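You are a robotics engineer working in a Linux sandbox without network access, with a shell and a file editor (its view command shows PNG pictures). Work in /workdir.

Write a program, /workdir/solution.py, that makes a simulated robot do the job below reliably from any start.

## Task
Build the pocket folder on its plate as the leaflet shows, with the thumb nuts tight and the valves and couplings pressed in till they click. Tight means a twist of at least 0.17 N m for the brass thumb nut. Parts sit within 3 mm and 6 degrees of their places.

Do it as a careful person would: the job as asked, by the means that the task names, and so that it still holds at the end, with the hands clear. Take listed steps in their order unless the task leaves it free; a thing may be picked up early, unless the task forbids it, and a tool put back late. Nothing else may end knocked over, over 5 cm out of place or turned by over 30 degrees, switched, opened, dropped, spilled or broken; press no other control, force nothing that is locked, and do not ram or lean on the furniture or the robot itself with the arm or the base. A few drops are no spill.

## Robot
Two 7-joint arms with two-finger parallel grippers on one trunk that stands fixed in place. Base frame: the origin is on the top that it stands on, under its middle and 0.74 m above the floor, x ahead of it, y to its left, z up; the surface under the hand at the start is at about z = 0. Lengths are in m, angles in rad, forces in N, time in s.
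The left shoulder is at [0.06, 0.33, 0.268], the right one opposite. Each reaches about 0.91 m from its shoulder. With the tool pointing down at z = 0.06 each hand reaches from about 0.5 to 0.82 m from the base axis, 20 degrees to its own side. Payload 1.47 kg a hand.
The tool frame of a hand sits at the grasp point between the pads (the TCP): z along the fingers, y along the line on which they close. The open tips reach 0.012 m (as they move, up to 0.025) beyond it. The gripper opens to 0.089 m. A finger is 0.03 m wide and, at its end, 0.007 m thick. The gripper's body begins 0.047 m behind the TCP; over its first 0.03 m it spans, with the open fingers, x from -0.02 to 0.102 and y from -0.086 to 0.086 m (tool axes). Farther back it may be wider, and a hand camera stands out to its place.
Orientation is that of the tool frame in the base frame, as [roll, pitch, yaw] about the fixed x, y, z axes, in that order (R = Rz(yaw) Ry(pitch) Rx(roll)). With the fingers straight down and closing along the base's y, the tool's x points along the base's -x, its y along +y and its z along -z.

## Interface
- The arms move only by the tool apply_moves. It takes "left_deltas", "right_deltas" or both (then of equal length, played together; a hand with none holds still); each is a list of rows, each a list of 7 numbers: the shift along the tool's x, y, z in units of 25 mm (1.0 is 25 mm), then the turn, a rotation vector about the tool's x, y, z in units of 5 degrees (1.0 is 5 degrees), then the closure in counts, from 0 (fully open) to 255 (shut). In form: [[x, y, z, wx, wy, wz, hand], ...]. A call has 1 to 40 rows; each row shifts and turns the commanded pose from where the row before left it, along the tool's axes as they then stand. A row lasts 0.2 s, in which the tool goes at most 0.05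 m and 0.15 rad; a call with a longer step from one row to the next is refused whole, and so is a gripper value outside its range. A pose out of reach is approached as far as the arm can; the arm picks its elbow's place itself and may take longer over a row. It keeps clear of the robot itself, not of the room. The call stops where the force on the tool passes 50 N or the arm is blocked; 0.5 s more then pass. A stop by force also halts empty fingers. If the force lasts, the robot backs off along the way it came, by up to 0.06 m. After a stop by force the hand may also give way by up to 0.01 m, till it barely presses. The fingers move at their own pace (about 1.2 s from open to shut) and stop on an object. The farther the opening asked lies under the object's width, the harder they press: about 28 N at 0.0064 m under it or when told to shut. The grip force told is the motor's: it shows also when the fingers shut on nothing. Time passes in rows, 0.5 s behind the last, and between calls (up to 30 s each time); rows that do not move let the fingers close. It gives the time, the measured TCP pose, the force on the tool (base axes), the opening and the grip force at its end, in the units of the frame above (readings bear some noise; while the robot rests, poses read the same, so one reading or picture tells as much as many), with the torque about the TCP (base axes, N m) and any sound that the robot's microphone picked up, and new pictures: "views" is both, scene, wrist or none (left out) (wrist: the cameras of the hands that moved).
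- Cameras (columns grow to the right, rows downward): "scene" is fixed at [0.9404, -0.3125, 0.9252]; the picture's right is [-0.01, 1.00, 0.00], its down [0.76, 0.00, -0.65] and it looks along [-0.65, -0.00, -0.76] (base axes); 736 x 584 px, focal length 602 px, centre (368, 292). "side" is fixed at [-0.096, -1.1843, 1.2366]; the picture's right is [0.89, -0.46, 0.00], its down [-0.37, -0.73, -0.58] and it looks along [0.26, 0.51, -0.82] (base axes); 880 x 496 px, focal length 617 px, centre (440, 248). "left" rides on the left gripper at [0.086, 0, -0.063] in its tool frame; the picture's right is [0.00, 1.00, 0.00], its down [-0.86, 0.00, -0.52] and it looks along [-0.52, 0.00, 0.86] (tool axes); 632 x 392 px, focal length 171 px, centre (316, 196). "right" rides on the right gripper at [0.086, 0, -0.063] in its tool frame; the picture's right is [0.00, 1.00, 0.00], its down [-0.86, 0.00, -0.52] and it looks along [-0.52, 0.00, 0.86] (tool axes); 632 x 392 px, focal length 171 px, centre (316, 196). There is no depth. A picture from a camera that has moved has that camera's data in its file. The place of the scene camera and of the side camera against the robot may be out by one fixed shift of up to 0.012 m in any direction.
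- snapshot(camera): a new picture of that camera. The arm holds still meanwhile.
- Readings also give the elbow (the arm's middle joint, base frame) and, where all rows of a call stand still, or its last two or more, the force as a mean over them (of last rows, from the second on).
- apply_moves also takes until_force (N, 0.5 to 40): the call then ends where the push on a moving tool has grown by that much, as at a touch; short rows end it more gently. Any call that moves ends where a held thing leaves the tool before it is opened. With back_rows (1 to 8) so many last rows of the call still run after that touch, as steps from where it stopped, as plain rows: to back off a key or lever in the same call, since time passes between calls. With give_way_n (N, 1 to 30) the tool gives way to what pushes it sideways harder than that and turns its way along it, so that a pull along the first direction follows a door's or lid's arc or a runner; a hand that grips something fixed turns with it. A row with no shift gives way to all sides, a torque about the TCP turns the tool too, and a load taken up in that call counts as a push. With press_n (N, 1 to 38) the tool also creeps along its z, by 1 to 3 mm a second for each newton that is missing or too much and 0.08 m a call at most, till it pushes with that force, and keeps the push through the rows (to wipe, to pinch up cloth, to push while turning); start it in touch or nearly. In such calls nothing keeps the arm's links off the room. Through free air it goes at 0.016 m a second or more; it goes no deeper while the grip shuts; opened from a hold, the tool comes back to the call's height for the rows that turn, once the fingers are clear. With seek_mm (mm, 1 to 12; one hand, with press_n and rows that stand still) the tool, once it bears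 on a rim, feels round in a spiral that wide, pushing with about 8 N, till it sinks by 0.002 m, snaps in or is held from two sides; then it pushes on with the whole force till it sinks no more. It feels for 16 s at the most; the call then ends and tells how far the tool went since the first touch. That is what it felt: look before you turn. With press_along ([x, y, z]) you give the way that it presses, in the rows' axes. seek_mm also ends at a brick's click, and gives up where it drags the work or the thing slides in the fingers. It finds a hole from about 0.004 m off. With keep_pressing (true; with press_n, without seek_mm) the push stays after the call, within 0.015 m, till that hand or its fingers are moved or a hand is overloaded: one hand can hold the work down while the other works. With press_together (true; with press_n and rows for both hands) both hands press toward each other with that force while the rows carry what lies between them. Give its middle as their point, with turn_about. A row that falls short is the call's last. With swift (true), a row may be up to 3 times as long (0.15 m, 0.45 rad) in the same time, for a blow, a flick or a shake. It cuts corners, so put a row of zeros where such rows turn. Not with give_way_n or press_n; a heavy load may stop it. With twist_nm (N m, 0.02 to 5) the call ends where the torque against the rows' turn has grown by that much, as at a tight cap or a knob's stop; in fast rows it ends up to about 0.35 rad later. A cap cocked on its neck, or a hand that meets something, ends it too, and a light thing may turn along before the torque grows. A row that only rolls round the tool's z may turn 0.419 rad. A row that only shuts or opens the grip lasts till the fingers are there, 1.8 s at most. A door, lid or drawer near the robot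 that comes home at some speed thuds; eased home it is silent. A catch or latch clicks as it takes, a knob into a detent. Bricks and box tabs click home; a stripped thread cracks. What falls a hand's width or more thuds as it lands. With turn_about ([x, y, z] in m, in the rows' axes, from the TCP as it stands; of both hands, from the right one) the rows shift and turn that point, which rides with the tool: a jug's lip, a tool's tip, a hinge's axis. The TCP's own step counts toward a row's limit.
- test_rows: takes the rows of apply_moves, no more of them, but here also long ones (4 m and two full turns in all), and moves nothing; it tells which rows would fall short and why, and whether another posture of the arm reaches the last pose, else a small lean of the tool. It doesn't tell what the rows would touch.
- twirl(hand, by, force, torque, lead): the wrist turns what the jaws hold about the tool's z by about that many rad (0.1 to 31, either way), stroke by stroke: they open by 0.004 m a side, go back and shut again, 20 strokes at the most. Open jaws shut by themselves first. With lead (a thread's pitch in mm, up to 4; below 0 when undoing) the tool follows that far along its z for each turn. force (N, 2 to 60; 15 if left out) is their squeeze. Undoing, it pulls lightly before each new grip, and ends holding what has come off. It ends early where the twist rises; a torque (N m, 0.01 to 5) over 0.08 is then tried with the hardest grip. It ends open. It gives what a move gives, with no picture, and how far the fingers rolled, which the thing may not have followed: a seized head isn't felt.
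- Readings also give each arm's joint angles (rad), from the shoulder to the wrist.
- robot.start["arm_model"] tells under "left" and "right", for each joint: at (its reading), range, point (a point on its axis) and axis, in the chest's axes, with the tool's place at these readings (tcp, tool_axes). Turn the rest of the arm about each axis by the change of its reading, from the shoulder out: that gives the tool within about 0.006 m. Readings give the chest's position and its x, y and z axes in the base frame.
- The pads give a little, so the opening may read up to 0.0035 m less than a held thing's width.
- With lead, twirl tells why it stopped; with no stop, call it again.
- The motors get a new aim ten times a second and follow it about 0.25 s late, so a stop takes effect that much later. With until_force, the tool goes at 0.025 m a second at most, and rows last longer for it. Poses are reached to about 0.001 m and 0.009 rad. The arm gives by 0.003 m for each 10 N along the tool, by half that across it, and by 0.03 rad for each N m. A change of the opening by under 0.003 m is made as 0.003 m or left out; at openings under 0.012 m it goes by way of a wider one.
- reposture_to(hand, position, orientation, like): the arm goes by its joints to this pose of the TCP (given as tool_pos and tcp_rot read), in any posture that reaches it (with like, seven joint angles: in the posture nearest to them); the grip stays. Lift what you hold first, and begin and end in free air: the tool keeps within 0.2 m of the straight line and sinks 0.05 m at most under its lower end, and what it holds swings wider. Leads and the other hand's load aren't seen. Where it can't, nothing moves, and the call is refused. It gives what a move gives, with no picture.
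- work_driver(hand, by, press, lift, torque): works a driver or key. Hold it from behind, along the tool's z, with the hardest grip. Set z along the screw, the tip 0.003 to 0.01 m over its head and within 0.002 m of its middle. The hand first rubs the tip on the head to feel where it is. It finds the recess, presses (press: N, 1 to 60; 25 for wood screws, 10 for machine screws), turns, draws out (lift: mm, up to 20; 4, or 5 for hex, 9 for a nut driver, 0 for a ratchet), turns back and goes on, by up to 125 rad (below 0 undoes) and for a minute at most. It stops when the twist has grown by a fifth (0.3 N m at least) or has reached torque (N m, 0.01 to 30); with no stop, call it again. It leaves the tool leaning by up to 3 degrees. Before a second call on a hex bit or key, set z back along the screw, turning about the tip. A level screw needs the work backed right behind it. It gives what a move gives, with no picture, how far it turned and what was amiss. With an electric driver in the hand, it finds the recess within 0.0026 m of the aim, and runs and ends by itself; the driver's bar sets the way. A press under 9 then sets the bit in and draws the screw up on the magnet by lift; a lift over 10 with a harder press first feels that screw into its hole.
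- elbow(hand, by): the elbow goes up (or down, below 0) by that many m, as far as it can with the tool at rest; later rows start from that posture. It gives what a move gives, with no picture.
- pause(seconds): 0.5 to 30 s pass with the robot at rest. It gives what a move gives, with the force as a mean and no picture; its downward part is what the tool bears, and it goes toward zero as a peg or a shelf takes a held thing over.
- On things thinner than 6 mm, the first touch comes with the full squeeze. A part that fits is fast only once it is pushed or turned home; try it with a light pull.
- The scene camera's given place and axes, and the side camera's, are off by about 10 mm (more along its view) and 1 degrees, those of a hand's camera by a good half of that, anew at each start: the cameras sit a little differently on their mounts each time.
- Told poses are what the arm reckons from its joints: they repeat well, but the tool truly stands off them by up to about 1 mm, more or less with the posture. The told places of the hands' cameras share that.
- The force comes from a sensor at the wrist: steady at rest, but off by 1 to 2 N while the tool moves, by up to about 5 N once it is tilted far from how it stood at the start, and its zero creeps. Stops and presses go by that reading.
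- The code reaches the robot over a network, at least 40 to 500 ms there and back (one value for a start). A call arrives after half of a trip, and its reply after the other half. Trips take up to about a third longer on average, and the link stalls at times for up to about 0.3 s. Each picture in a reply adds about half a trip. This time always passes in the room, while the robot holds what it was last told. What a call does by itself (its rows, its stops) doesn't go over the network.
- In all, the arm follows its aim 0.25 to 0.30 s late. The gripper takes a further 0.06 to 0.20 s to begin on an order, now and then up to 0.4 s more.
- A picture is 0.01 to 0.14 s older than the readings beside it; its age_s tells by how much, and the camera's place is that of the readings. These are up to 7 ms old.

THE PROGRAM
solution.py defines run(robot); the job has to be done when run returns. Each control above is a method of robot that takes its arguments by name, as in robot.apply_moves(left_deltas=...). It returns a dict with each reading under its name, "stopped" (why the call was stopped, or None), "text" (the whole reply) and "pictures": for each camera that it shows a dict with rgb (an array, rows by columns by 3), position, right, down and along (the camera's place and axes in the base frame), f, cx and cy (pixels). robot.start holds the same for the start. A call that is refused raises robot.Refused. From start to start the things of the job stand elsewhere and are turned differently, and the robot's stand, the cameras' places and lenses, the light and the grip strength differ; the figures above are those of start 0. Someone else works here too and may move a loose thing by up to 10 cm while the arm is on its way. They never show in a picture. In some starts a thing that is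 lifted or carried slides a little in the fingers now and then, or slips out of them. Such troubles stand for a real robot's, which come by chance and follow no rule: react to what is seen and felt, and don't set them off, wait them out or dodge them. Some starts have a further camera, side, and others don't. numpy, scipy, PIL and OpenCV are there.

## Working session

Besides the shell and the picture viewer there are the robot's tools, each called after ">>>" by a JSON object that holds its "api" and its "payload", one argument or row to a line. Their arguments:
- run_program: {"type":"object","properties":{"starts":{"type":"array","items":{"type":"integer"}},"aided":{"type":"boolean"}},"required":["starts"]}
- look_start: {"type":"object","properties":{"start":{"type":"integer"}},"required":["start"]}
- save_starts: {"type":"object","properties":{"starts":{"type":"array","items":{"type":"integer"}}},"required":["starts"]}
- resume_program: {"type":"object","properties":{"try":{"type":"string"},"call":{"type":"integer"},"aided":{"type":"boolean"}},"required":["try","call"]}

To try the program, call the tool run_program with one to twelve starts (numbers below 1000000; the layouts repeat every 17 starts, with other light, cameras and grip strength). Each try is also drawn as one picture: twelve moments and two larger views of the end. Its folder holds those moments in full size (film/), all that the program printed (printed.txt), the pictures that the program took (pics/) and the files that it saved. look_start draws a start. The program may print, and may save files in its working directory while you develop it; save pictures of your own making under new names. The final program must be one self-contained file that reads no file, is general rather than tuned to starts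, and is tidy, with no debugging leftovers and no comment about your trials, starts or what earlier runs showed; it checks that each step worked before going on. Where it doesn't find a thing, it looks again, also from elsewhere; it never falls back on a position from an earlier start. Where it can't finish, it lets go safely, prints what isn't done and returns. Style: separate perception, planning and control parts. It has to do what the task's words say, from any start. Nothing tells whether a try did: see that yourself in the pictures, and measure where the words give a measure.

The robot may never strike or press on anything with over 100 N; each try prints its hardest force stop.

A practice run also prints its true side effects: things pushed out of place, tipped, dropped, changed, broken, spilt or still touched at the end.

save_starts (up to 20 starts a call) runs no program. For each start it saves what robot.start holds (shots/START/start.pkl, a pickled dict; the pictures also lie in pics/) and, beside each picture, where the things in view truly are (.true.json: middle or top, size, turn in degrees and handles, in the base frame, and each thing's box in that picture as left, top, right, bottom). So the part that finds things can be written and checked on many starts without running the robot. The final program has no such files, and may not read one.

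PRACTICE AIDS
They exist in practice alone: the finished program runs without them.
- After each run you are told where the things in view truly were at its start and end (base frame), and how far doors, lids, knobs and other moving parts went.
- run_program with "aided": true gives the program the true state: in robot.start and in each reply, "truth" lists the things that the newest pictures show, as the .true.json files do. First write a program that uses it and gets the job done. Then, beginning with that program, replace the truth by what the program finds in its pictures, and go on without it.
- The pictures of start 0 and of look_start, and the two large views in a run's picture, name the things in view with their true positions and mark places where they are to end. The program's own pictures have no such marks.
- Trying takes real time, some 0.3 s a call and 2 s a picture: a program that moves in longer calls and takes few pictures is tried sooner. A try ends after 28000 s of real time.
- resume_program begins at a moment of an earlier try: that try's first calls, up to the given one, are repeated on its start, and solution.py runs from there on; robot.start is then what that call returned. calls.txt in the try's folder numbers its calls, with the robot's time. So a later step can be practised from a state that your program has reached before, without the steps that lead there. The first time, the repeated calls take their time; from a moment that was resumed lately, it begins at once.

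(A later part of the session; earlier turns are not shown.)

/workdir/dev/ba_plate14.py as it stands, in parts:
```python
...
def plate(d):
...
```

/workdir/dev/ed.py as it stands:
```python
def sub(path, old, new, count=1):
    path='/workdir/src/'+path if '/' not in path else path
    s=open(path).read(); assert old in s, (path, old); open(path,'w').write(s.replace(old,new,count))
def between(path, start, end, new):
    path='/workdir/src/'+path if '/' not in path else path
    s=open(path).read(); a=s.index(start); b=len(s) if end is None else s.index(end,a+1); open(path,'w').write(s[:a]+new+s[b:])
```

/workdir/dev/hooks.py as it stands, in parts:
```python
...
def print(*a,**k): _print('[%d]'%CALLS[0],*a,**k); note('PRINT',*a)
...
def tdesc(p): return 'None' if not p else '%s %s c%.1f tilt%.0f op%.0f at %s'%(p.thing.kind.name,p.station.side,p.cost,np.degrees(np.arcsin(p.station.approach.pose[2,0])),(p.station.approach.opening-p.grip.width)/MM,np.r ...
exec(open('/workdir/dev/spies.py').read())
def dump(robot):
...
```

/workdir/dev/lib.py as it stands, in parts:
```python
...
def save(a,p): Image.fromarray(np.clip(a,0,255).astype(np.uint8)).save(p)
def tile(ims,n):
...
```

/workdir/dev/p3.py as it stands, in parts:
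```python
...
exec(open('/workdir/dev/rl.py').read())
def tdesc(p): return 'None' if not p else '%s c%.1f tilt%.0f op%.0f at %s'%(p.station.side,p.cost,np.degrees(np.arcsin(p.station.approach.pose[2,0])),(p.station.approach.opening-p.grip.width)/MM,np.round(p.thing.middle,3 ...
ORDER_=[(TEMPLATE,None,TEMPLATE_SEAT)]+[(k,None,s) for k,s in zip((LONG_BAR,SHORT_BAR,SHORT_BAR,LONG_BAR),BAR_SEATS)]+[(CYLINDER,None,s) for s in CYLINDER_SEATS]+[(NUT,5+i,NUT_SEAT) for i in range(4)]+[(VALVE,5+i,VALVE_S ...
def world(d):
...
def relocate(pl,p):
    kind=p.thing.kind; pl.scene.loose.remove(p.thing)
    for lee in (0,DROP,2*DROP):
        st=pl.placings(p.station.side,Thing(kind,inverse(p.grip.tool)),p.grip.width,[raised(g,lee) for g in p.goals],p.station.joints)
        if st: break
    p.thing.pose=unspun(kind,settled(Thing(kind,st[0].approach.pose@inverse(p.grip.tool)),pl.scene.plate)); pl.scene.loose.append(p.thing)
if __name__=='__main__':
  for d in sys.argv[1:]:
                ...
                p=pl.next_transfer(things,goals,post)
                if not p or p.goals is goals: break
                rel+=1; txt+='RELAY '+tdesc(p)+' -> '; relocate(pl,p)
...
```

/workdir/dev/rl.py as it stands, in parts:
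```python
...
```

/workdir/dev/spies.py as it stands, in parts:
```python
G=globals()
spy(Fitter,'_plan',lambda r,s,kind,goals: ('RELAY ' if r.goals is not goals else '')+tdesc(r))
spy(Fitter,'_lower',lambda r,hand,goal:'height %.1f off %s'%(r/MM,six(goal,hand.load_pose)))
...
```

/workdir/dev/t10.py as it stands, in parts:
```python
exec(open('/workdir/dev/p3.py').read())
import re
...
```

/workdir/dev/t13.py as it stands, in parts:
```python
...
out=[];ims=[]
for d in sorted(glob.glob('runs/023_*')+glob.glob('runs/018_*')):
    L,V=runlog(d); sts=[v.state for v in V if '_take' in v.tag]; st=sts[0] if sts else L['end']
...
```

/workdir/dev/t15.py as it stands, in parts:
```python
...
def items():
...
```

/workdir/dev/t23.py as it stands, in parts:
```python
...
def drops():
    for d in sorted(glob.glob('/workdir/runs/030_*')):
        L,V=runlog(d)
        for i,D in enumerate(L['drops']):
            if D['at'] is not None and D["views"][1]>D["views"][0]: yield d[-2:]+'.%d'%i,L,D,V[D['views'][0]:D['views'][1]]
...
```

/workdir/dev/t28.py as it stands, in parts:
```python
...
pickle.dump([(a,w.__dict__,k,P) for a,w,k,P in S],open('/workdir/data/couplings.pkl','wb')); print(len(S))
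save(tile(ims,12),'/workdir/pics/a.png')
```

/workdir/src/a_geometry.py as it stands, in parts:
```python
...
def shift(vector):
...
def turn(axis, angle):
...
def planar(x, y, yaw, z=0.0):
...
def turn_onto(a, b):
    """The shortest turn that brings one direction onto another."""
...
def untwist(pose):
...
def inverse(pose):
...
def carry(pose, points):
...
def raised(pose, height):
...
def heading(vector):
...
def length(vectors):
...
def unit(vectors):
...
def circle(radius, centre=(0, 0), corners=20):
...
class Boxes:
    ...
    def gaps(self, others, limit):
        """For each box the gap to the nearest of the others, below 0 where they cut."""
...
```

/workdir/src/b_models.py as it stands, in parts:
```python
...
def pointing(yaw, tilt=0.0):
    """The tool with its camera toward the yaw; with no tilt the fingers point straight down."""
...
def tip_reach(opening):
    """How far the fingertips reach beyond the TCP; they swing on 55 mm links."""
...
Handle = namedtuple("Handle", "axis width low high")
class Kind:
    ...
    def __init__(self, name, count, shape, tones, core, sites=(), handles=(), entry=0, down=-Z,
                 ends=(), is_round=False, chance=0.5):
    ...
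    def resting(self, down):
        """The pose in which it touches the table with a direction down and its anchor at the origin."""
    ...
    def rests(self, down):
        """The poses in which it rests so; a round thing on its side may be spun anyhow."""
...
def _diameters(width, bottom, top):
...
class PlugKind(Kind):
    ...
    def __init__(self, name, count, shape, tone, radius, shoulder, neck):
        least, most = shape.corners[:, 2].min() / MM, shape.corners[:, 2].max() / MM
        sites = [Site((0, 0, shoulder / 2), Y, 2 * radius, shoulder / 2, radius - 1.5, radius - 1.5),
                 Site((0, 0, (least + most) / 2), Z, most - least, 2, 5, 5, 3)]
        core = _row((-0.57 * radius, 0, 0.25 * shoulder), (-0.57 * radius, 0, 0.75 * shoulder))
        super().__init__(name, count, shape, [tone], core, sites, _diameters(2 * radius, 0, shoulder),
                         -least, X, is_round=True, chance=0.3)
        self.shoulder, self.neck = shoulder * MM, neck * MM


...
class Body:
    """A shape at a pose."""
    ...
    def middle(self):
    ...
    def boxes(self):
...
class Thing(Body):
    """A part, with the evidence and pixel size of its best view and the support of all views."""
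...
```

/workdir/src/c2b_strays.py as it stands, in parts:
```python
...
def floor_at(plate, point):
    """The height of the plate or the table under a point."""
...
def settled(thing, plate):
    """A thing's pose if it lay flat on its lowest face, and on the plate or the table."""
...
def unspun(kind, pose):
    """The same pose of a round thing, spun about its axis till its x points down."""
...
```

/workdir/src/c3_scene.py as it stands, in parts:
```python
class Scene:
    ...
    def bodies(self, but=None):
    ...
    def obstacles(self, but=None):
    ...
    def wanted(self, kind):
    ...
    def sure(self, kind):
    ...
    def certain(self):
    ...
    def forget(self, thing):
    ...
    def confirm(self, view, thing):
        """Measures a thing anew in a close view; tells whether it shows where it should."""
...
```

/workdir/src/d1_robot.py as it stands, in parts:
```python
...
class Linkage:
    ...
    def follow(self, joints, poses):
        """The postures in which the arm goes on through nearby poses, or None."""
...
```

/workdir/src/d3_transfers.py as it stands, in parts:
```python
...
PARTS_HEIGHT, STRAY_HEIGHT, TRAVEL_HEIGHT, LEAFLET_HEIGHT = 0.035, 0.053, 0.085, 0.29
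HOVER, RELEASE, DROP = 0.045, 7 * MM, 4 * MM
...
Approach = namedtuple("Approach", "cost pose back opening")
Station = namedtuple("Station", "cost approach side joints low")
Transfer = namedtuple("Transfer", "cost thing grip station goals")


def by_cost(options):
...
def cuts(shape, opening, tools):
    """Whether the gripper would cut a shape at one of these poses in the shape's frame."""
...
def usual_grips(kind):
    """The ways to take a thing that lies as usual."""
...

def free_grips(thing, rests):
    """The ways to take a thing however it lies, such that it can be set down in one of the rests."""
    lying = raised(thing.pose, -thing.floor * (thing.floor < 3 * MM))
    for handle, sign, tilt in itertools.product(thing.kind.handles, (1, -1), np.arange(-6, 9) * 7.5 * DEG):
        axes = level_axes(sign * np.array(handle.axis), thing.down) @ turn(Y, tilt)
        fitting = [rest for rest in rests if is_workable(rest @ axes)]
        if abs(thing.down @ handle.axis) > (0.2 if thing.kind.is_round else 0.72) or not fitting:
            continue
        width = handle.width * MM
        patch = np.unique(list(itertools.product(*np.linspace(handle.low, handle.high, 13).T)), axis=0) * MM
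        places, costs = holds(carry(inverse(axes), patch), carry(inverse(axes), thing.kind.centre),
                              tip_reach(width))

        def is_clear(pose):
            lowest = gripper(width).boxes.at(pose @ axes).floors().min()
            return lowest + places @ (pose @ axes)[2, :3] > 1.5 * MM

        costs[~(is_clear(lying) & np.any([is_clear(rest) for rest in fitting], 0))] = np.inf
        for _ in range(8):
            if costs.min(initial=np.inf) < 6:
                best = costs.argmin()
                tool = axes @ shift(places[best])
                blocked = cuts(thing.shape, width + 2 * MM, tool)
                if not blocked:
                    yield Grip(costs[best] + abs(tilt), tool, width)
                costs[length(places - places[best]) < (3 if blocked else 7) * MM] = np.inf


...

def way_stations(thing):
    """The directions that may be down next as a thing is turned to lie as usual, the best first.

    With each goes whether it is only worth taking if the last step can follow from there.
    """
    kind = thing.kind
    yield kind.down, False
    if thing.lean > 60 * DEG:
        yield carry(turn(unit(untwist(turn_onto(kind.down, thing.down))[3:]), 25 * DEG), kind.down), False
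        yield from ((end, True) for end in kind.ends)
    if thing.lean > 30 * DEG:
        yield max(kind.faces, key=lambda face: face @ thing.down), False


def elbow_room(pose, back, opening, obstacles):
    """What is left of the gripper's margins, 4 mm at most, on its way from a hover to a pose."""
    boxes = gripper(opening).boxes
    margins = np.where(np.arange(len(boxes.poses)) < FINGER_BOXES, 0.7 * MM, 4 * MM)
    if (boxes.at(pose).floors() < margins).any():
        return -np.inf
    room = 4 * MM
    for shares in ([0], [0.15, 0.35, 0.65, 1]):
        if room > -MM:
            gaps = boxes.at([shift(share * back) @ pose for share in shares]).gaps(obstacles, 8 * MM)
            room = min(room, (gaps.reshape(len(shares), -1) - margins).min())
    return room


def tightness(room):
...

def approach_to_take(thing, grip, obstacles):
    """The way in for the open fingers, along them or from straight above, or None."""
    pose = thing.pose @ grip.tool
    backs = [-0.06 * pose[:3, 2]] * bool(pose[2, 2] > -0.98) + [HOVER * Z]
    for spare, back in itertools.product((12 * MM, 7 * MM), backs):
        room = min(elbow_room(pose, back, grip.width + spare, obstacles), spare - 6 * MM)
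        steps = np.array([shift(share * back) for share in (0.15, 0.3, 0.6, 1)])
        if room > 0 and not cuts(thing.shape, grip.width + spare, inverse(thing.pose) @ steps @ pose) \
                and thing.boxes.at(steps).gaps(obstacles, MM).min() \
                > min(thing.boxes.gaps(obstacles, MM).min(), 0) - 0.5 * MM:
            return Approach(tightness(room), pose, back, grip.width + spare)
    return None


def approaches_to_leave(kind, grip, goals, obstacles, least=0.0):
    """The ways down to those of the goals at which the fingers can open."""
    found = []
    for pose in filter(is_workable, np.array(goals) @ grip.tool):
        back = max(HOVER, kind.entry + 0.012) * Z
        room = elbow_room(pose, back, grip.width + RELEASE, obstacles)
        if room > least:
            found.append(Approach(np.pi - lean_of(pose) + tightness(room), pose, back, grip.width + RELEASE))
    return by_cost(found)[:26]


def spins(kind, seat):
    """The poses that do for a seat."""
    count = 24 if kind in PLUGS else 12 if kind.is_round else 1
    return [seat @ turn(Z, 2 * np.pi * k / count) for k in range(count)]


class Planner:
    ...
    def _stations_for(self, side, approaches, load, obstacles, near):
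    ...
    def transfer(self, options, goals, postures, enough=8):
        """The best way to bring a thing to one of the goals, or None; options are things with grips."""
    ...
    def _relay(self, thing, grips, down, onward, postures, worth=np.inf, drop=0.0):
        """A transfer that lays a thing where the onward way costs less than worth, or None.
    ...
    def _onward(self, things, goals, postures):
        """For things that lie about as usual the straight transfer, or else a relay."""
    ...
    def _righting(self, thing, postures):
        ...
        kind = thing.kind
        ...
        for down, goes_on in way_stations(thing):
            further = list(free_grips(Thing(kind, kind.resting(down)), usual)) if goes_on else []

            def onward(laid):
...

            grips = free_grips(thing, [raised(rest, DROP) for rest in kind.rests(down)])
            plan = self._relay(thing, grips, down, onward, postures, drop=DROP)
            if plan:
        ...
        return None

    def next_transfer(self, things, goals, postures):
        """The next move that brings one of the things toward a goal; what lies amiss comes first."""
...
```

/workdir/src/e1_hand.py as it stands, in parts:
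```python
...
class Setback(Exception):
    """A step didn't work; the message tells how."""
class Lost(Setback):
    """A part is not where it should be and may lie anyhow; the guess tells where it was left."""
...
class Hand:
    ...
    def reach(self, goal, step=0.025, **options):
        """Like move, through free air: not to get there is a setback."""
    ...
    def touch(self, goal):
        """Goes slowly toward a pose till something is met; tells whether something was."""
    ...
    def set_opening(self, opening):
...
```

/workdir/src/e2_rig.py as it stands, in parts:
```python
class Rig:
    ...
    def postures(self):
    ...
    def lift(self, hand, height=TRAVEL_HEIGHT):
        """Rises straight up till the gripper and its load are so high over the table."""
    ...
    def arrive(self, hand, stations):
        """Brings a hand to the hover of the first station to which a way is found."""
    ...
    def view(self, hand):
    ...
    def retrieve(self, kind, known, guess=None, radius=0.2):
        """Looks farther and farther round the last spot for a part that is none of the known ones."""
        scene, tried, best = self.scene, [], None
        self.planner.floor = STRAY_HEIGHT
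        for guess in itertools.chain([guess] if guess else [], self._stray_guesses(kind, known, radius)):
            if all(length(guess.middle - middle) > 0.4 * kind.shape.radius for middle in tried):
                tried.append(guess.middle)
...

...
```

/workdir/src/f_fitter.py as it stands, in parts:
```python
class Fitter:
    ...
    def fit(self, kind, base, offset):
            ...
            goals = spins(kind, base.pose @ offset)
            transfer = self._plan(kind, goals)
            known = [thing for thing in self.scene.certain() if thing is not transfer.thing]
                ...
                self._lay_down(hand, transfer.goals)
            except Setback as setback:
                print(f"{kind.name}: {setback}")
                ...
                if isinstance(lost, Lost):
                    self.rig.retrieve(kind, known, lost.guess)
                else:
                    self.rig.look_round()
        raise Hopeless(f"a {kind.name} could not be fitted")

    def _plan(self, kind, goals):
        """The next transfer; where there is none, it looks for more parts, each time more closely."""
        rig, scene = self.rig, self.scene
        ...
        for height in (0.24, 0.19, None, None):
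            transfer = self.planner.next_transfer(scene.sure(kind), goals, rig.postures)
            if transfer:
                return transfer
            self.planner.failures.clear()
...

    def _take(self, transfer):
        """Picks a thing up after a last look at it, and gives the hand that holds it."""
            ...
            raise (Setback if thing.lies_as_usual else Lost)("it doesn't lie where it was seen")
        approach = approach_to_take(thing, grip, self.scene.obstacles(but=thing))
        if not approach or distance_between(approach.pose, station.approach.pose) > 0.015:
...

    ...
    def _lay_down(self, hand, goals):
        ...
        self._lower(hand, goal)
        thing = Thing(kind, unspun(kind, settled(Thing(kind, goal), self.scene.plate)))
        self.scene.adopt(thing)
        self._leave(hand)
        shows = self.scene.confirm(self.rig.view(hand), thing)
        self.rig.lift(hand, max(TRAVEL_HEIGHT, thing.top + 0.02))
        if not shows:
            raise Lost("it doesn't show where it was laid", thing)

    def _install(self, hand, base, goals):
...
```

```bash
cd /workdir && cat > dev/top.py <<'E'
def topview(sc,centre,size,extra=(),n=400):
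    im=np.full((n,n,3),255,np.uint8)
    for b,col in [(b,(0,0,0)) for b in sc.bodies()]+list(extra):
        for h in b.shape.hulls:
            P=(carry(b.pose,h)[:,:2]-centre[:2])/size*n+n/2; cv2.polylines(im,[cv2.convexHull(P[:,::-1].astype(np.int32))],True,col,1)
    return im
E
cat > dev/t32.py <<'E'
exec(open('/workdir/dev/p3.py').read().split("if __name__")[0]); exec(open('/workdir/dev/top.py').read())
ims=[]
for d in sorted(glob.glob('runs/023_*'))+sorted(glob.glob('runs/029_start[35]*'))+sorted(glob.glob('runs/030_*')):
    sc,pl=world(d)
    sc.loose=[t for k in KINDS for t in sc.sure(k)]
    for t in list(sc.loose):
        if t.kind is RACK: continue
        before=KINDS.index(t.kind); keep=sc.loose
        order=[TEMPLATE,LONG_BAR,SHORT_BAR,CYLINDER,NUT,VALVE,MANIFOLD,RED_COUPLING,GREEN_COUPLING,RACK]
        sc.loose=[o for o in keep if order.index(o.kind)>order.index(t.kind) or o is t]
        ob=sc.obstacles(but=t); n=sum(bool(approach_to_take(t,g,ob)) for g in usual_grips(t.kind))
        if n<3:
            m=sum(bool(approach_to_take(t,g,ob)) for g in free_grips(t,[raised(r,DROP) for r in t.kind.rests(t.kind.down)]))
            print(d[-2:],t.kind.name,np.round(t.middle,3),n,m,'lean %.1f floor %.1f'%(t.lean/DEG,t.floor/MM)); ims.append(topview(sc,t.middle,0.15,[(t,(255,0,0))],200))
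        sc.loose=keep
if ims: save(tile(ims,5),'pics/a.png')
E
OMP_NUM_THREADS=1 python dev/t32.py
```

```text
45 thumb nut [0.361 0.    0.007] 2 52 lean 0.0 floor -0.0
46 template [0.435 0.56  0.012] 0 0 lean 0.2 floor -0.2
49 valve [ 0.491 -0.017  0.007] 0 1 lean 0.0 floor -0.0
54 valve [ 0.442 -0.015  0.007] 0 0 lean 0.0 floor -0.0
56 valve [ 0.411 -0.505  0.007] 0 0 lean 0.0 floor 0.0
61 valve [ 0.375 -0.096  0.007] 0 0 lean 0.0 floor 0.0
63 template [0.435 0.559 0.012] 0 0 lean 0.4 floor -0.7
66 valve [ 0.492 -0.019  0.007] 0 4 lean 0.0 floor -0.0
```

View /workdir/pics/a.png

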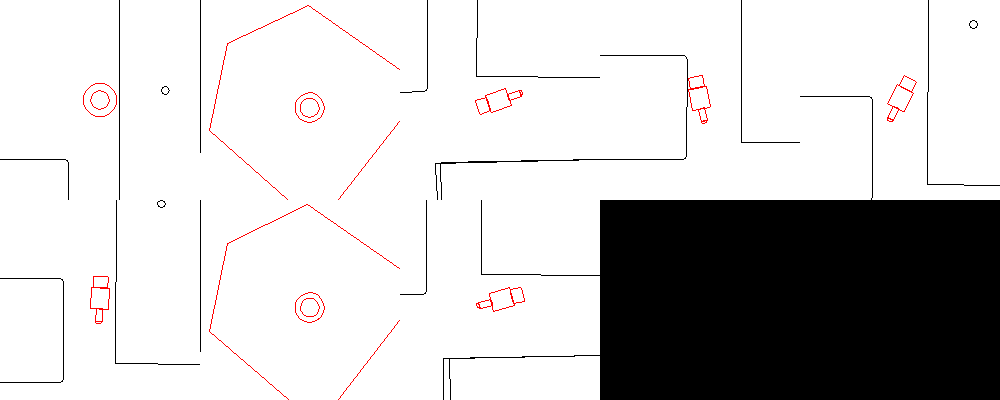

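```bash
cd /workdir && cat > dev/t33.py <<'E'
exec(open('/workdir/dev/p3.py').read().split("if __name__")[0]); exec(open('/workdir/dev/top.py').read())
sc,pl=world(glob.glob('runs/023_start46')[0]); t=sc.sure(TEMPLATE)[0]; ob=sc.obstacles(but=t); print(sc.plate.pose[:3,3],heading(sc.plate.pose[:3,0]),t.boxes.gaps(ob,0.03))
for g in usual_grips(TEMPLATE)[:12]:
    pose=t.pose@g.tool; print(round(elbow_room(pose,HOVER*Z,g.width+12*MM,ob)/MM,1),cuts(t.shape,g.width+12*MM,inverse(t.pose)@raised(pose,0.01)),end='; ')
for b in sc.bodies(but=t)+[Body(SURROUNDINGS,sc.plate.pose)]:
    gp=t.boxes.gaps(b.boxes,0.1).min()
    if gp<0.1: print(getattr(b,'kind',None) and b.kind.name,np.round(b.middle,3),gp,getattr(b,'support',0))
save(topview(sc,np.array([0.35,0.3,0]),1.2,n=600),'pics/a.png')
E
OMP_NUM_THREADS=1 python dev/t33.py
```

```text
[0.3253 0.3001 0.    ] -0.00016849744232481497 [-0.0019  0.03    0.03    0.03  ]
4.0 False; 4.0 False; 4.0 False; 4.0 False; 4.0 False; 4.0 False; 4.0 False; -15.5 False; 4.0 False; 4.0 False; 4.0 False; 4.0 False; None [0.325 0.3   0.028] -0.0019442904376540133 0
None [0.654 0.289 0.13 ] 0.059861003736568885 0
```

```bash
cd /workdir && cat > /tmp/e3.py <<'E'
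exec(open('/workdir/dev/ed.py').read())
between('d3_transfers.py','def approach_to_take','def approaches_to_leave','''def approach_to_take(thing, grip, obstacles):
    """The way in for the open fingers, along them or from straight above, or None."""
    pose = thing.pose @ grip.tool
    backs = [-0.06 * pose[:3, 2]] * bool(pose[2, 2] > -0.98) + [HOVER * Z]
    for spare, back in itertools.product((12 * MM, 7 * MM, 5 * MM), backs):
        room = min(elbow_room(pose, back, grip.width + spare, obstacles), spare / 2 - 2 * MM)
        steps = np.array([shift(share * back) for share in (0.15, 0.3, 0.6, 1)])
        if room > 0 and not cuts(thing.shape, grip.width + spare, inverse(thing.pose) @ steps @ pose):
            apart = obstacles.gaps(thing.boxes, MM) > (-np.inf if back[:2].any() else 0)
            if thing.boxes.at(steps).gaps(obstacles[apart], MM).min() > 0:
                return Approach(tightness(room), pose, back, grip.width + spare)
    return None


def approaches_to_push(thing, way, floor, obstacles):
    """The ways down behind a thing from which the shut fingertips can push it along."""
    ahead, tips = unit(way), (floor + 2 * MM, carry(thing.pose, thing.kind.centre)[2] - MM)
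    for turning, aside, tip in itertools.product((90, -90, 0, 180), (0, 6 * MM, -6 * MM), tips):
        place = carry(thing.pose, thing.kind.centre) * (1, 1, 0) + aside * np.cross(Z, ahead)
        pose = raised(shift(place), tip + tip_reach(0)) @ pointing(heading(way) + turning * DEG)
        while cuts(thing.shape, 0, inverse(thing.pose) @ pose):
            pose = shift(-2 * MM * ahead) @ pose
        pose = shift(-2 * MM * ahead) @ pose
        room = min(elbow_room(shift(share * way) @ pose, HOVER * Z, 0, obstacles) for share in (0, 0.5, 1))
        if room > 0:
            yield Approach(tightness(room) + 100 * (abs(aside) + tip - tips[0]) + (turning % 180 == 0),
                           pose, HOVER * Z, 0.0)


''')
sub('d3_transfers.py','''Transfer = namedtuple("Transfer", "cost thing grip station goals")
''','''Transfer = namedtuple("Transfer", "cost thing grip station goals")
Shove = namedtuple("Shove", "cost thing station way")
''')
between('d3_transfers.py','    def next_transfer',None,'''    def _shove(self, thing, postures):
        """A push that brings a thing out of a tight place to where it can be gripped, or None."""
        kind, obstacles, ways = thing.kind, self.scene.obstacles(but=thing), []
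        grips = [grip for down, _ in way_stations(thing)
                 for grip in free_grips(thing, [raised(rest, DROP) for rest in kind.rests(down)])]
        grips = grips[::len(grips) // 16 + 1]

        def freedom(way):
            moved = Thing(kind, shift(way) @ thing.pose)
            return np.mean([bool(approach_to_take(moved, grip, obstacles)) for grip in grips] or 0)

        least, now = min(thing.boxes.at(shift(2 * MM * Z)).gaps(obstacles, MM).min(), 0) - MM, freedom(0 * Z)
        for (x, y), distance in itertools.product(circle(1, corners=24), (0.02, 0.035, 0.05)):
            way = distance * np.array([x, y, 0])
            swept = thing.boxes.at([shift(share * way + 2 * MM * Z) for share in np.linspace(0.2, 1, 5)])
            if swept.gaps(obstacles, MM).min() > least and freedom(way) > now:
                ways.append((20 * distance - 4 * freedom(way), way))
        self._stations.clear()
        for cost, way in by_cost(ways):
            approaches = by_cost(approaches_to_push(thing, way, floor_at(self.scene.plate, thing.middle), obstacles))
            for station in by_cost(station for side, near in postures.items() for station in self._stations_for(
                    side, approaches[:6], None, self.scene.obstacles(), near)):
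                if self.arms[station.side].follow(station.low, [shift(way) @ station.approach.pose]) is not None:
                    return Shove(cost + station.cost, thing, station, way)
        return None

    def next_move(self, things, goals, postures):
        """The next move that brings one of the things toward a goal; what lies amiss comes first."""
        groups = [[thing] for thing in things if not thing.lies_as_usual]
        for group in groups + [[thing for thing in things if thing.lies_as_usual]]:
            move = self._onward([thing for thing in group if thing.lean < 30 * DEG], goals, postures)
            for remedy, thing in itertools.product((self._righting, self._shove), group):
                move = move or remedy(thing, postures)
            if move:
                return move
        return None
''')
sub('b_models.py','''        super().__init__(name, count, shape, [tone], core, sites, _diameters(2 * radius, 0, shoulder),
                         -least, X, is_round=True, chance=0.3)''','''        handles = _diameters(2 * radius, 0, shoulder) \\
            + [Handle(Z, most - least, (-0.8, -0.8, (least + most) / 2), (0.8, 0.8, (least + most) / 2))]
        super().__init__(name, count, shape, [tone], core, sites, handles, -least, X, is_round=True,
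                         chance=0.3)''')
between('f_fitter.py','            transfer = self._plan(kind, goals)','            except Setback as setback:','''            move = self._plan(kind, goals)
            known = [thing for thing in self.scene.certain() if thing is not move.thing]
            try:
                if isinstance(move, Shove):
                    self._shove(move)
                    self.rig.retrieve(kind, known)
                elif move.goals is goals:
                    return self._install(self._take(move), base, goals)
                else:
                    self._lay_down(self._take(move), move.goals)
''')
sub('f_fitter.py','''            transfer = self.planner.next_transfer(scene.sure(kind), goals, rig.postures)
            if transfer:
                return transfer''','''            move = self.planner.next_move(scene.sure(kind), goals, rig.postures)
            if move:
                return move''')
sub('f_fitter.py','"""The next transfer; where','"""The next move; where')
between('f_fitter.py','    def _take(self','        approach = approach_to_take','''    def _go_to(self, thing, station):
        """Brings a hand to the hover over a loose thing, and takes a last look at that."""
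        hand = self.rig.use(station.side)
        hand.set_opening(station.approach.opening)
        self.rig.last_spot = thing.middle
        self.rig.arrive(hand, [station])
        if not self.scene.confirm(self.rig.view(hand), thing):
            raise (Setback if thing.lies_as_usual else Lost)("it doesn't lie where it was seen")
        return hand

    def _shove(self, shove):
        """Pushes a thing gently along with the shut fingertips."""
        thing, seen, station = shove.thing, shove.thing.middle, shove.station
        hand = self._go_to(thing, station)
        if length(thing.middle - seen) > 3 * MM:
            raise Setback("it lies otherwise than it seemed")
        self.planner.failures.append((hand.side, station.joints))
        hand.reach(station.approach.pose, until_force=hand.TOUCH)
        self.scene.forget(thing)
        hand.touch(shift(shove.way) @ station.approach.pose)
        hand.move(shift(HOVER * Z - 0.1 * shove.way) @ hand.aim)
        self.rig.lift(hand)
        self.rig.last_spot = seen + shove.way

    def _take(self, transfer):
        """Picks a thing up, and gives the hand that holds it."""
        thing, grip, station = transfer.thing, transfer.grip, transfer.station
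        hand = self._go_to(thing, station)
''')
sub('/workdir/dev/p3.py','next_transfer','next_move')
sub('/workdir/dev/p3.py',"if not p or p.goals is goals: break","""if isinstance(p,Shove):
                    txt+='SHOVE %s %s -> '%(tdesc(p),np.round(p.way,3)); p.thing.pose=shift(p.way)@p.thing.pose; continue
                if not p or p.goals is goals: break""")
for f in ('p3','hooks'): sub('/workdir/dev/%s.py'%f,'(p.station.approach.opening-p.grip.width)/MM',"(p.station.approach.opening-(p.grip.width if hasattr(p,'grip') else 0))/MM")
sub('/workdir/dev/spies.py',"('RELAY ' if r.goals is not goals else '')","('SHOVE ' if isinstance(r,Shove) else 'RELAY down %s '%np.round(r.goals[0][2,:3]*-1,1) if r.goals is not goals else '')")
E
python /tmp/e3.py; export OMP_NUM_THREADS=1; ls -d runs/0[12]* runs/03* | awk -F'start' '{l=$2%17; a[l]=$0} END{for(i=0;i<17;i++) print i,a[i]}' > /tmp/lay.txt; cat /tmp/lay.txt | tr '\n' ' '; (python dev/p3.py runs/029_start43 runs/030_start54 runs/030_start56 > /tmp/a.txt 2>&1 & python dev/p3.py runs/030_start61 runs/030_start63 runs/030_start66 > /tmp/b.txt 2>&1; wait); cat /tmp/a.txt /tmp/b.txt
```

```text
0 runs/022_start34 1 runs/018_start35 2 runs/029_start53 3 runs/030_start54 4 runs/030_start55 5 runs/030_start56 6 runs/021_start40 7 runs/030_start58 8 runs/030_start59 9 runs/029_start43 10 runs/030_start61 11 runs/029_start45 12 runs/030_start63 13 runs/029_start47 14 runs/029_start48 15 runs/030_start66 16 runs/023_start50 43 relays 5 total 33
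54 relays 3 total 22
56 relays 4 total 21
61 relays 4 total 25
63 relays 6 total 28
66 relays 4 total 19
```

```bash
cd /workdir && export OMP_NUM_THREADS=1; (python dev/p3.py $(awk 'NR%2==0{print $2}' /tmp/lay.txt) > /tmp/a.txt 2>&1 & python dev/p3.py $(awk 'NR%2==1{print $2}' /tmp/lay.txt) > /tmp/b.txt 2>&1; wait); cat /tmp/a.txt /tmp/b.txt | cut -c1-220; V=1 python dev/p3.py runs/030_start56 runs/030_start54 | grep valve
```

```text
35 short bar right c8.2 tilt45 op12 at [ 0.108 -0.221  0.014] 1.4s
35 relays 2 total 18
54 relays 3 total 22
56 relays 4 total 21
58 relays 4 total 24
43 relays 5 total 28
45 relays 4 total 27
47 relays 4 total 27
66 relays 4 total 19
34 relays 1 total 12
53 relays 5 total 34
55 thumb nut left c8.1 tilt-0 op12 at [0.133 0.097 0.007] 0.4s
55 thumb nut right c8.1 tilt0 op12 at [ 0.176 -0.229  0.007] 0.9s
55 relays 4 total 25
40 relays 2 total 13
59 short bar left c8.5 tilt-0 op12 at [0.068 0.541 0.013] 0.2s
59 relays 4 total 26
61 relays 4 total 22
63 relays 6 total 28
48 relays 6 total 40
50 relays 1 total 14
56 valve SHOVE right c1.0 tilt0 op0 at [ 0.411 -0.505  0.007] [-0.048 -0.013  0.   ] -> RELAY right c1.2 tilt0 op12 at [ 0.362 -0.518  0.007] -> right c4.6 tilt58 op12 at [0.279 0.001 0.007] 6.4s
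56 valve missing 0.0s
56 valve missing 0.0s
56 valve missing 0.0s
54 valve right c5.2 tilt58 op12 at [ 0.353 -0.214  0.007] 0.6s
54 valve RELAY left c0.8 tilt-0 op12 at [0.516 0.006 0.007] -> left c4.6 tilt58 op12 at [0.359 0.561 0.007] 4.7s
54 valve SHOVE left c1.7 tilt0 op0 at [ 0.442 -0.015  0.007] [-0.05  0.    0.  ] -> RELAY left c1.5 tilt-0 op12 at [ 0.392 -0.015  0.007] -> left c4.5 tilt58 op12 at [0.359 0.56  0.007] 6.6s
54 valve missing 0.0s
```

```bash
cd /workdir && cat > dev/t34.py <<'E'
exec(open('/workdir/dev/p3.py').read().split("if __name__")[0]); exec(open('/workdir/dev/top.py').read())
rnd=np.random.default_rng(int(sys.argv[1])); dirs=[l.split()[1] for l in open('/tmp/lay.txt')]; ims=[]; W={}
for it in range(int(sys.argv[2])):
    d=dirs[rnd.integers(17)]; sc,pl=world(d); sc.loose=[t for k in KINDS for t in sc.sure(k)]; n=rnd.integers(1,20)
    for kind,base,seat in ORDER_[:n+1]:
        S=(sc.plate if base is None else sc.fitted[base]).pose@seat; sc.fitted.append(Thing(kind,S)); sc.loose=[t for t in sc.loose if t not in sc.sure(kind)[:1] and not (t.kind is kind and sc.wanted(kind)==0)]
    sc.fitted.pop(); goals=spins(kind,S); sc.loose=[t for t in sc.loose if t.kind is not kind]
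    faces=list(kind.likely_faces)
    if 'bar' in kind.name: faces=[-Z,Y,np.array([0,-.89,.455]),unit([0.45 if 'long' in kind.name else 0.67,0,1])]
    if kind in PLUGS: faces=[X,X,X,Z]
    while 1:
        down=faces[rnd.integers(len(faces))]; on=rnd.random()<0.45
        p=carry(sc.plate.pose,rnd.uniform(-1,1,3)*((0.14,0.17,0) if on else (0.22,0.45,0)))
        t=Thing(kind,unspun(kind,planar(p[0],p[1],rnd.uniform(0,7),floor_at(sc.plate,p))@kind.resting(down)),support=99); t.inspected=True
        if t.boxes.at(shift(0.5*MM*Z)).gaps(sc.obstacles(),MM).min()>0 and t.middle[0]>0.03: break
    sc.loose.append(t); post=dict(pl.parked); t0=time.time(); txt='%s %s %s %s: '%(d[-2:],kind.name,np.round(down,1),'plate' if t.floor>0.01 else 'table'); first=topview(sc,t.middle,0.25,[(t,(255,0,0))],200)
    for _ in range(6):
        p=pl.next_move([t],goals,post)
        if isinstance(p,Shove): txt+='SHOVE '; t.pose=shift(p.way)@t.pose; continue
        if not p or p.goals is goals: break
        relocate(pl,p); txt+='%s c%.0f '%(np.round(t.down,1),p.cost)
    ok=bool(p) and getattr(p,'goals',0) is goals
    print(txt.replace('. ',' ').replace('  ',' '),'ok' if ok else 'FAIL %s'%np.round(t.middle,2),'%.0fs'%(time.time()-t0),flush=True)
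    if not ok: ims.append(first)
if ims: save(tile(ims,5),'pics/f%s.png'%sys.argv[1])
E
export OMP_NUM_THREADS=1; (timeout 550 python dev/t34.py 1 30 > /tmp/a.txt 2>&1 & timeout 550 python dev/t34.py 2 30 > /tmp/b.txt 2>&1; wait); cat /tmp/a.txt /tmp/b.txt | cut -c1-160
```

```text
59 thumb nut [-0 -0 -1.] plate:  ok 1s
35 green coupling [1 0 0.] table: [ 1 -0 -0.] c5  ok 1s
50 thumb nut [1 0 0.] table: [ 0 0 -1.] c9  ok 0s
34 cylinder [-0 -0 -1.] table:  ok 0s
53 cylinder [-0 -0 -1.] plate:  ok 0s
61 cylinder [-0 -1 -0.] table: [-1 0 0.] c3 [ 0 -0 -1.] c3  ok 3s
34 valve [1 0 0.] table: [ 1 -0 -0.] c1  ok 5s
47 thumb nut [1 0 0.] table: [ 0 0 -1.] c7  ok 1s
56 short bar [0.6 0 0.8] plate: [ 0 -0 1.] c10 [ 0 -0 1.] c1 [ 0 -0 1.] c1 [ 0 -0 1.] c1 [ 0 -0 1.] c1 [ 0 -0 1.] c1  FAIL [0.4  0.   0.01] 9s
40 valve [1 0 0.] plate: [ 1 -0 -0.] c2  ok 5s
43 short bar [-0 -0 -1.] table:  ok 0s
50 green coupling [1 0 0.] table: [ 1 -0 -0.] c5  ok 6s
66 thumb nut [0 0 1.] plate: [ 0 -0 1.] c8 [ 1 -0 -0.] c7 [ 0 -0 -1.] c10  ok 4s
45 long bar [0.4 0 0.9] plate: [ 0 -0 1.] c3 [-0 1 -0.] c8 [-0 0 -1.] c8  ok 4s
40 valve [1 0 0.] plate: [ 1 -0 -0.] c6  ok 5s
34 green coupling [0 0 1.] plate: [ 0 -0 -1.] c5 [ 1 -0 0.] c4  ok 3s
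66 thumb nut [0 0 1.] table: [ 0 0 -1.] c9  ok 2s
54 cylinder [-0 -1 -0.] plate: [-1 0 -0.] c3 [ 0 -0 -1.] c3  ok 3s
40 long bar [-0 -0 -1.] plate:  ok 0s
58 short bar [0 1 0.] table: [-0 -0 -1.] c5  ok 1s
55 cylinder [0 0 1.] plate: [-1 -0 -0.] c7 [ 0 -0 -1.] c3  ok 4s
47 short bar [ 0 -0.9 0.5] table: SHOVE  FAIL [ 0.09 -0.18  0.01] 4s
61 long bar [0.4 0 0.9] plate: [ 0 -0 1.] c2 [-0 1 -0.] c11 [-0 0 -1.] c4  ok 4s
56 thumb nut [0 0 1.] plate: [ 0 -0 1.] c3 [ 1 -0 -0.] c7 [ 0 -0 -1.] c6  ok 4s
50 manifold [-0 -0 -1.] plate:  ok 0s
59 green coupling [0 0 1.] plate: [ 1 -0 0.] c8  ok 2s
53 short bar [0 1 0.] table: [-0 -0 -1.] c5  ok 1s
47 long bar [0 1 0.] table: [-0 -0 -1.] c4  ok 0s
35 cylinder [-0 -1 -0.] table: [-1 -0 -0.] c4 [ 0 -0 -1.] c3  ok 3s
50 red coupling [1 0 0.] table: [ 1 0 -0.] c5  ok 7s
48 cylinder [0 1 0.] plate: [-1 0 0.] c5 [-0 -0 -1.] c3  ok 4s
58 cylinder [-0 -1 -0.] plate: [-1 -0 -0.] c5 [ 0 -0 -1.] c3  ok 3s
56 green coupling [1 0 0.] table:  ok 0s
61 thumb nut [0 0 1.] table: [ 1 -0 -0.] c7 [ 0 0 -1.] c7  ok 3s
61 thumb nut [1 0 0.] table: [ 0 -0 -1.] c10  ok 0s
34 valve [0 0 1.] plate: [ 0 0 -1.] c5 [ 1 -0 0.] c4  ok 2s
59 long bar [0.4 0 0.9] plate: [ 0 -0 1.] c5 [-0 1 -0.] c10 [-0 0 -1.] c6  ok 5s
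61 thumb nut [1 0 0.] table: [ 0 0 -1.] c15  ok 0s
48 thumb nut [-0 -0 -1.] plate:  ok 0s
59 valve [1 0 0.] table:  ok 0s
61 valve [1 0 0.] plate: [ 1 -0 -0.] c2  ok 5s
35 valve [0 0 1.] table: [ 1 -0 0.] c5  ok 1s
54 cylinder [-0 -0 -1.] table:  ok 0s
34 cylinder [0 0 1.] table: [-1 -0 -0.] c4 [-0 -0 -1.] c3  ok 5s
61 thumb nut [1 0 0.] plate: [ 0 -0 -1.] c10  ok 0s
47 thumb nut [1 0 0.] table: [ 0 0 -1.] c6  ok 1s
40 valve [0 0 1.] table: [ 0 -0 -1.] c6 [ 1 -0 0.] c4  ok 2s
43 thumb nut [1 0 0.] table: [ 0 0 -1.] c9  ok 0s
56 short bar [0 1 0.] table: [-0 -0 -1.] c6  ok 0s
54 short bar [0.6 0 0.8] table: [ 0 -0 1.] c9 [ 0 -0 1.] c1 [ 0 -0 1.] c1 [ 0 -0 1.] c1 [ 0 -0 1.] c1 [ 0 -0 1.] c1  FAIL [0.4  0.52 0.01] 9s
48 green coupling [1 0 0.] table:  ok 0s
63 valve [1 0 0.] plate:  FAIL [0.32 0.19 0.02] 6s
66 cylinder [0 0 1.] table: [-1 -0 -0.] c7 [-0 -0 -1.] c3  ok 4s
61 thumb nut [1 0 0.] plate: [ 1 -0 -0.] c2 [ 0 -0 -1.] c7  ok 4s
53 short bar [-0 -0 -1.] table:  ok 0s
56 red coupling [1 0 0.] plate: [ 1 -0 -0.] c6  ok 6s
61 valve [1 0 0.] plate: [ 1 -0 -0.] c2  ok 5s
34 valve [1 0 0.] plate: [1 0 0.] c3  ok 6s
34 long bar [-0 -0 -1.] plate:  ok 0s
34 cylinder [0 0 1.] plate: [-1 -0 -0.] c9 [-0 -0 -1.] c3  ok 3s
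```

```bash
cd /workdir && cat > /tmp/e4.py <<'E'
exec(open('/workdir/dev/ed.py').read())
between('d3_transfers.py','def way_stations','def elbow_room','''def way_stations(thing):
    """The directions that may be down next as a thing is turned to lie as usual, the best first.

    With each goes whether it is only worth taking if the last step can follow from there.
    A thing that is let go leaning drops the rest of the way.
    """
    kind = thing.kind
    axis = unit(untwist(turn_onto(kind.down, thing.down))[3:])
    leaning = [(carry(turn(axis, angle * DEG), kind.down), False) for angle in (25, 45, 60)]
    stations = [(kind.down, False)]
    if thing.lean > 60 * DEG:
        stations += leaning[:1] + [(end, True) for end in kind.ends]
    if thing.lean > 100 * DEG:
        stations += leaning[1:]
    return stations + [(thing.down, False)] * int(thing.lean > 30 * DEG)


''')
sub('f_fitter.py','''        thing = Thing(kind, unspun(kind, settled(Thing(kind, goal), self.scene.plate)))
''','''        left = Thing(kind, unspun(kind, goal))
        thing = Thing(kind, settled(left, self.scene.plate))
''')
sub('f_fitter.py','''        shows = self.scene.confirm(self.rig.view(hand), thing)
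        self.rig.lift(hand, max(TRAVEL_HEIGHT, thing.top + 0.02))
        if not shows:
            raise Lost("it doesn't show where it was laid", thing)''','''        shows = left.lies_as_usual and self.scene.confirm(self.rig.view(hand), thing)
        self.rig.lift(hand, max(TRAVEL_HEIGHT, thing.top + 0.02))
        if not shows:
            raise Lost("it has been laid down and must be looked at anew", thing)''')
sub('f_fitter.py','''                    self.rig.retrieve(kind, known, lost.guess)
''','''                    self.rig.retrieve(kind, known, lost.guess)
                elif move.thing in self.scene.loose and not move.thing.lies_as_usual:
                    self.rig.retrieve(kind, known, move.thing)
''')
sub('e2_rig.py','''        self.planner.floor = STRAY_HEIGHT
''','''        self.planner.floor = STRAY_HEIGHT
        scene.forget(guess)
''')
sub('/workdir/dev/p3.py','p.thing.pose=unspun(kind,settled(Thing(kind,st[0].approach.pose@inverse(p.grip.tool)),pl.scene.plate))','''t=Thing(kind,unspun(kind,st[0].approach.pose@inverse(p.grip.tool)))
    if t.lean<65*DEG: t.pose=planar(*t.middle[:2],heading(t.pose[:3,1]))@kind.resting(kind.down)
    p.thing.pose=raised(t.pose,-t.floor)''')
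E
python /tmp/e4.py; export OMP_NUM_THREADS=1; (timeout 550 python dev/t34.py 1 75 > /tmp/a.txt 2>&1 & timeout 550 python dev/t34.py 2 75 > /tmp/b.txt 2>&1; wait); cat /tmp/a.txt /tmp/b.txt | wc -l;  cat /tmp/a.txt /tmp/b.txt | grep -E "FAIL|SHOVE|Error|c[0-9]+ .*c[0-9]+ .*c[0-9]+| [1-9][0-9]+s" | cut -c1-170; python -c "
from PIL import Image; import numpy as np
a=[np.array(Image.open('pics/f%d.png'%i)) for i in (1,2)]; Image.fromarray(np.vstack(a)).save('pics/a.png')"
```

```text
150
66 thumb nut [0 0 1.] plate: [ 0 -0 1.] c8 [ 1 -0 -0.] c7 [-0 -0 -1.] c10  ok 3s
61 long bar [0.4 0 0.9] plate: [ 0.4 -0  0.9] c2 [-0 1 -0.] c12 [-0 -0 -1.] c4  ok 4s
56 thumb nut [0 0 1.] plate: [ 0 -0 1.] c3 [ 1 -0 -0.] c7 [-0 -0 -1.] c6  ok 4s
40 cylinder [0 1 0.] table: [-0 1 -0.] c2 [-1 0 -0.] c3 [-0 -0 -1.] c3  ok 4s
43 valve [1 0 0.] plate:  FAIL [0.22 0.   0.02] 5s
56 long bar [0.4 0 0.9] plate: [ 0.4 -0  0.9] c7 [-0 1 -0.] c9 [-0 -0 -1.] c4  ok 5s
58 thumb nut [0 0 1.] plate: [ 0 -0 1.] c5 [ 1 -0 -0.] c7 [-0 -0 -1.] c6  ok 4s
56 thumb nut [0 0 1.] plate: [ 0 -0 1.] c10 [ 1 -0 -0.] c7 [-0 -0 -1.] c6  ok 4s
45 cylinder [-0 -1 -0.] plate: [ 0 -1 -0.] c6 [-1 -0 -0.] c3 [-0 -0 -1.] c3  ok 4s
48 thumb nut [0 0 1.] plate: [ 0 -0 1.] c3 [ 1 -0 -0.] c7 [-0 -0 -1.] c6  ok 4s
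34 green coupling [1 0 0.] plate: [ 1 -0 -0.] c5 [ 1 -0 -0.] c1  ok 10s
59 long bar [0.4 0 0.9] plate: [ 0.4 -0  0.9] c6 [-0 1 -0.] c13 [-0 -0 -1.] c6  ok 9s
63 valve [1 0 0.] plate:  FAIL [0.32 0.19 0.02] 5s
47 green coupling [1 0 0.] table: [ 1 -0 -0.] c1 [ 1 -0 -0.] c1  ok 10s
45 cylinder [-0 -1 -0.] plate: [-0 -1 -0.] c3 [-1 -0 -0.] c3 [-0 -0 -1.] c3  ok 3s
47 red coupling [1 0 0.] table: [ 1 -0 -0.] c2 [ 1 -0 -0.] c1  ok 10s
```

View /workdir/pics/a.png

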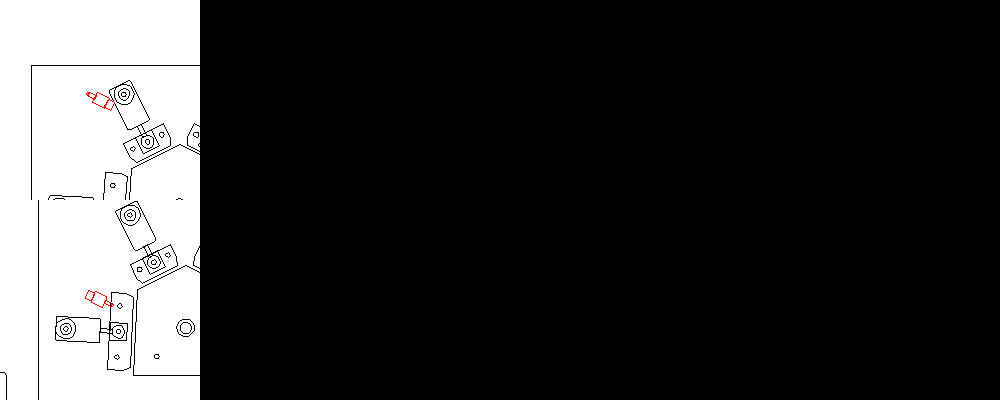

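```bash
cd /workdir && sed -e "s/^    sc.loose.append(t); post/    if not (kind is VALVE and np.round(t.middle[:2],2).tolist() in ([0.22,0.0],[0.32,0.19])): continue\n    sc.loose.append(t); ob=sc.obstacles(but=t); R=[raised(r,DROP) for r in kind.rests(X)]; G=list(free_grips(t,R)); A=[(g,approach_to_take(t,g,ob)) for g in G]; print(len(G),sum(bool(a) for g,a in A),sorted(round(elbow_room(t.pose@g.tool,HOVER*Z,g.width+5*MM,ob)\/MM,1) for g in G)[-8:],t.boxes.gaps(ob,0.01),[(s,bool(pl._station(s,a,t.shape.boxes.at(inverse(g.tool)),ob,pl.parked[s]))) for g,a in A if a for s in SIDES][:12]); post/" dev/t34.py > dev/t35.py; export OMP_NUM_THREADS=1; python dev/t35.py 1 75 & python dev/t35.py 2 75; wait
```

```text
251 0 [np.float64(-5.2), np.float64(-5.0), np.float64(-4.6), np.float64(-3.2), np.float64(-3.2), np.float64(-3.0), np.float64(-1.3), np.float64(-0.9)] [0.0046 0.0046 0.     0.0001] []
43 valve [1 0 0.] plate:  FAIL [0.22 0.   0.02] 5s
251 0 [np.float64(-3.1), np.float64(-3.1), np.float64(-3.1), np.float64(-3.1), np.float64(-3.1), np.float64(-3.1), np.float64(-3.1), np.float64(-3.1)] [0.0016 0.0016 0.     0.0016] []
63 valve [1 0 0.] plate:  FAIL [0.32 0.19 0.02] 6s
```

```bash
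cd /workdir && cat > /tmp/e5.py <<'E'
exec(open('/workdir/dev/ed.py').read())
sub('d3_transfers.py','''def free_grips(thing, rests):
    """The ways to take a thing however it lies, such that it can be set down in one of the rests."""
    lying = raised(thing.pose, -thing.floor * (thing.floor < 3 * MM))
''','''def free_grips(thing, floor, down):
    """The ways to take a thing however it lies on a floor, so as to set it on the table with a direction down."""
    lying, rests = raised(thing.pose, -floor), [raised(rest, DROP) for rest in thing.kind.rests(down)]
''')
sub('d3_transfers.py','''        kind = thing.kind
        usual = [raised(rest, DROP) for rest in kind.rests(kind.down)]
''','''        kind, floor = thing.kind, floor_at(self.scene.plate, thing.middle)
        usual = [raised(rest, DROP) for rest in kind.rests(kind.down)]
''')
sub('d3_transfers.py','free_grips(Thing(kind, kind.resting(down)), usual)','free_grips(Thing(kind, kind.resting(down)), 0, kind.down)')
sub('d3_transfers.py','''            grips = free_grips(thing, [raised(rest, DROP) for rest in kind.rests(down)])
            plan = self._relay(thing, grips, down, onward, postures, drop=DROP)''','''            plan = self._relay(thing, free_grips(thing, floor, down), down, onward, postures, drop=DROP)''')
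sub('d3_transfers.py','''        grips = [grip for down, _ in way_stations(thing)
                 for grip in free_grips(thing, [raised(rest, DROP) for rest in kind.rests(down)])]
''','''        floor = floor_at(self.scene.plate, thing.middle)
        grips = [grip for down, _ in way_stations(thing) for grip in free_grips(thing, floor, down)]
''')
sub('d3_transfers.py','approaches_to_push(thing, way, floor_at(self.scene.plate, thing.middle), obstacles)','approaches_to_push(thing, way, floor, obstacles)')
sub('/workdir/dev/p3.py','heading(t.pose[:3,1]))','heading(t.pose[:3,1])-np.pi/2)')
E
python /tmp/e5.py; export OMP_NUM_THREADS=1; (timeout 550 python dev/t34.py 3 90 > /tmp/a.txt 2>&1 & timeout 550 python dev/t34.py 2 90 > /tmp/b.txt 2>&1; wait); cat /tmp/a.txt /tmp/b.txt | wc -l;  cat /tmp/a.txt /tmp/b.txt | grep -E "FAIL|SHOVE|Error|c[0-9]+ .*c[0-9]+ .*c[0-9]+| [1-9][0-9]+s" | cut -c1-170
```

```text
180
63 valve [1 0 0.] table:  FAIL [0.15 0.34 0.01] 5s
59 cylinder [0 1 0.] table: [-0 1 -0.] c7 [-1 0 -0.] c6 [-0 -0 -1.] c3  ok 4s
35 green coupling [1 0 0.] plate: SHOVE  FAIL [ 0.16 -0.31  0.02] 45s
50 cylinder [0 1 0.] table: [-0 1 -0.] c4 [-1 0 -0.] c3 [-0 -0 -1.] c3  ok 3s
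35 short bar [0 1 0.] plate: SHOVE [-0 -0 -1.] c5  ok 4s
59 long bar [ 0 -0.9 0.5] table:  FAIL [ 0.1  -0.05  0.01] 2s
63 valve [1 0 0.] plate: SHOVE [ 1 -0 -0.] c7  ok 7s
56 manifold [-0 -0 -1.] table: SHOVE  ok 6s
```

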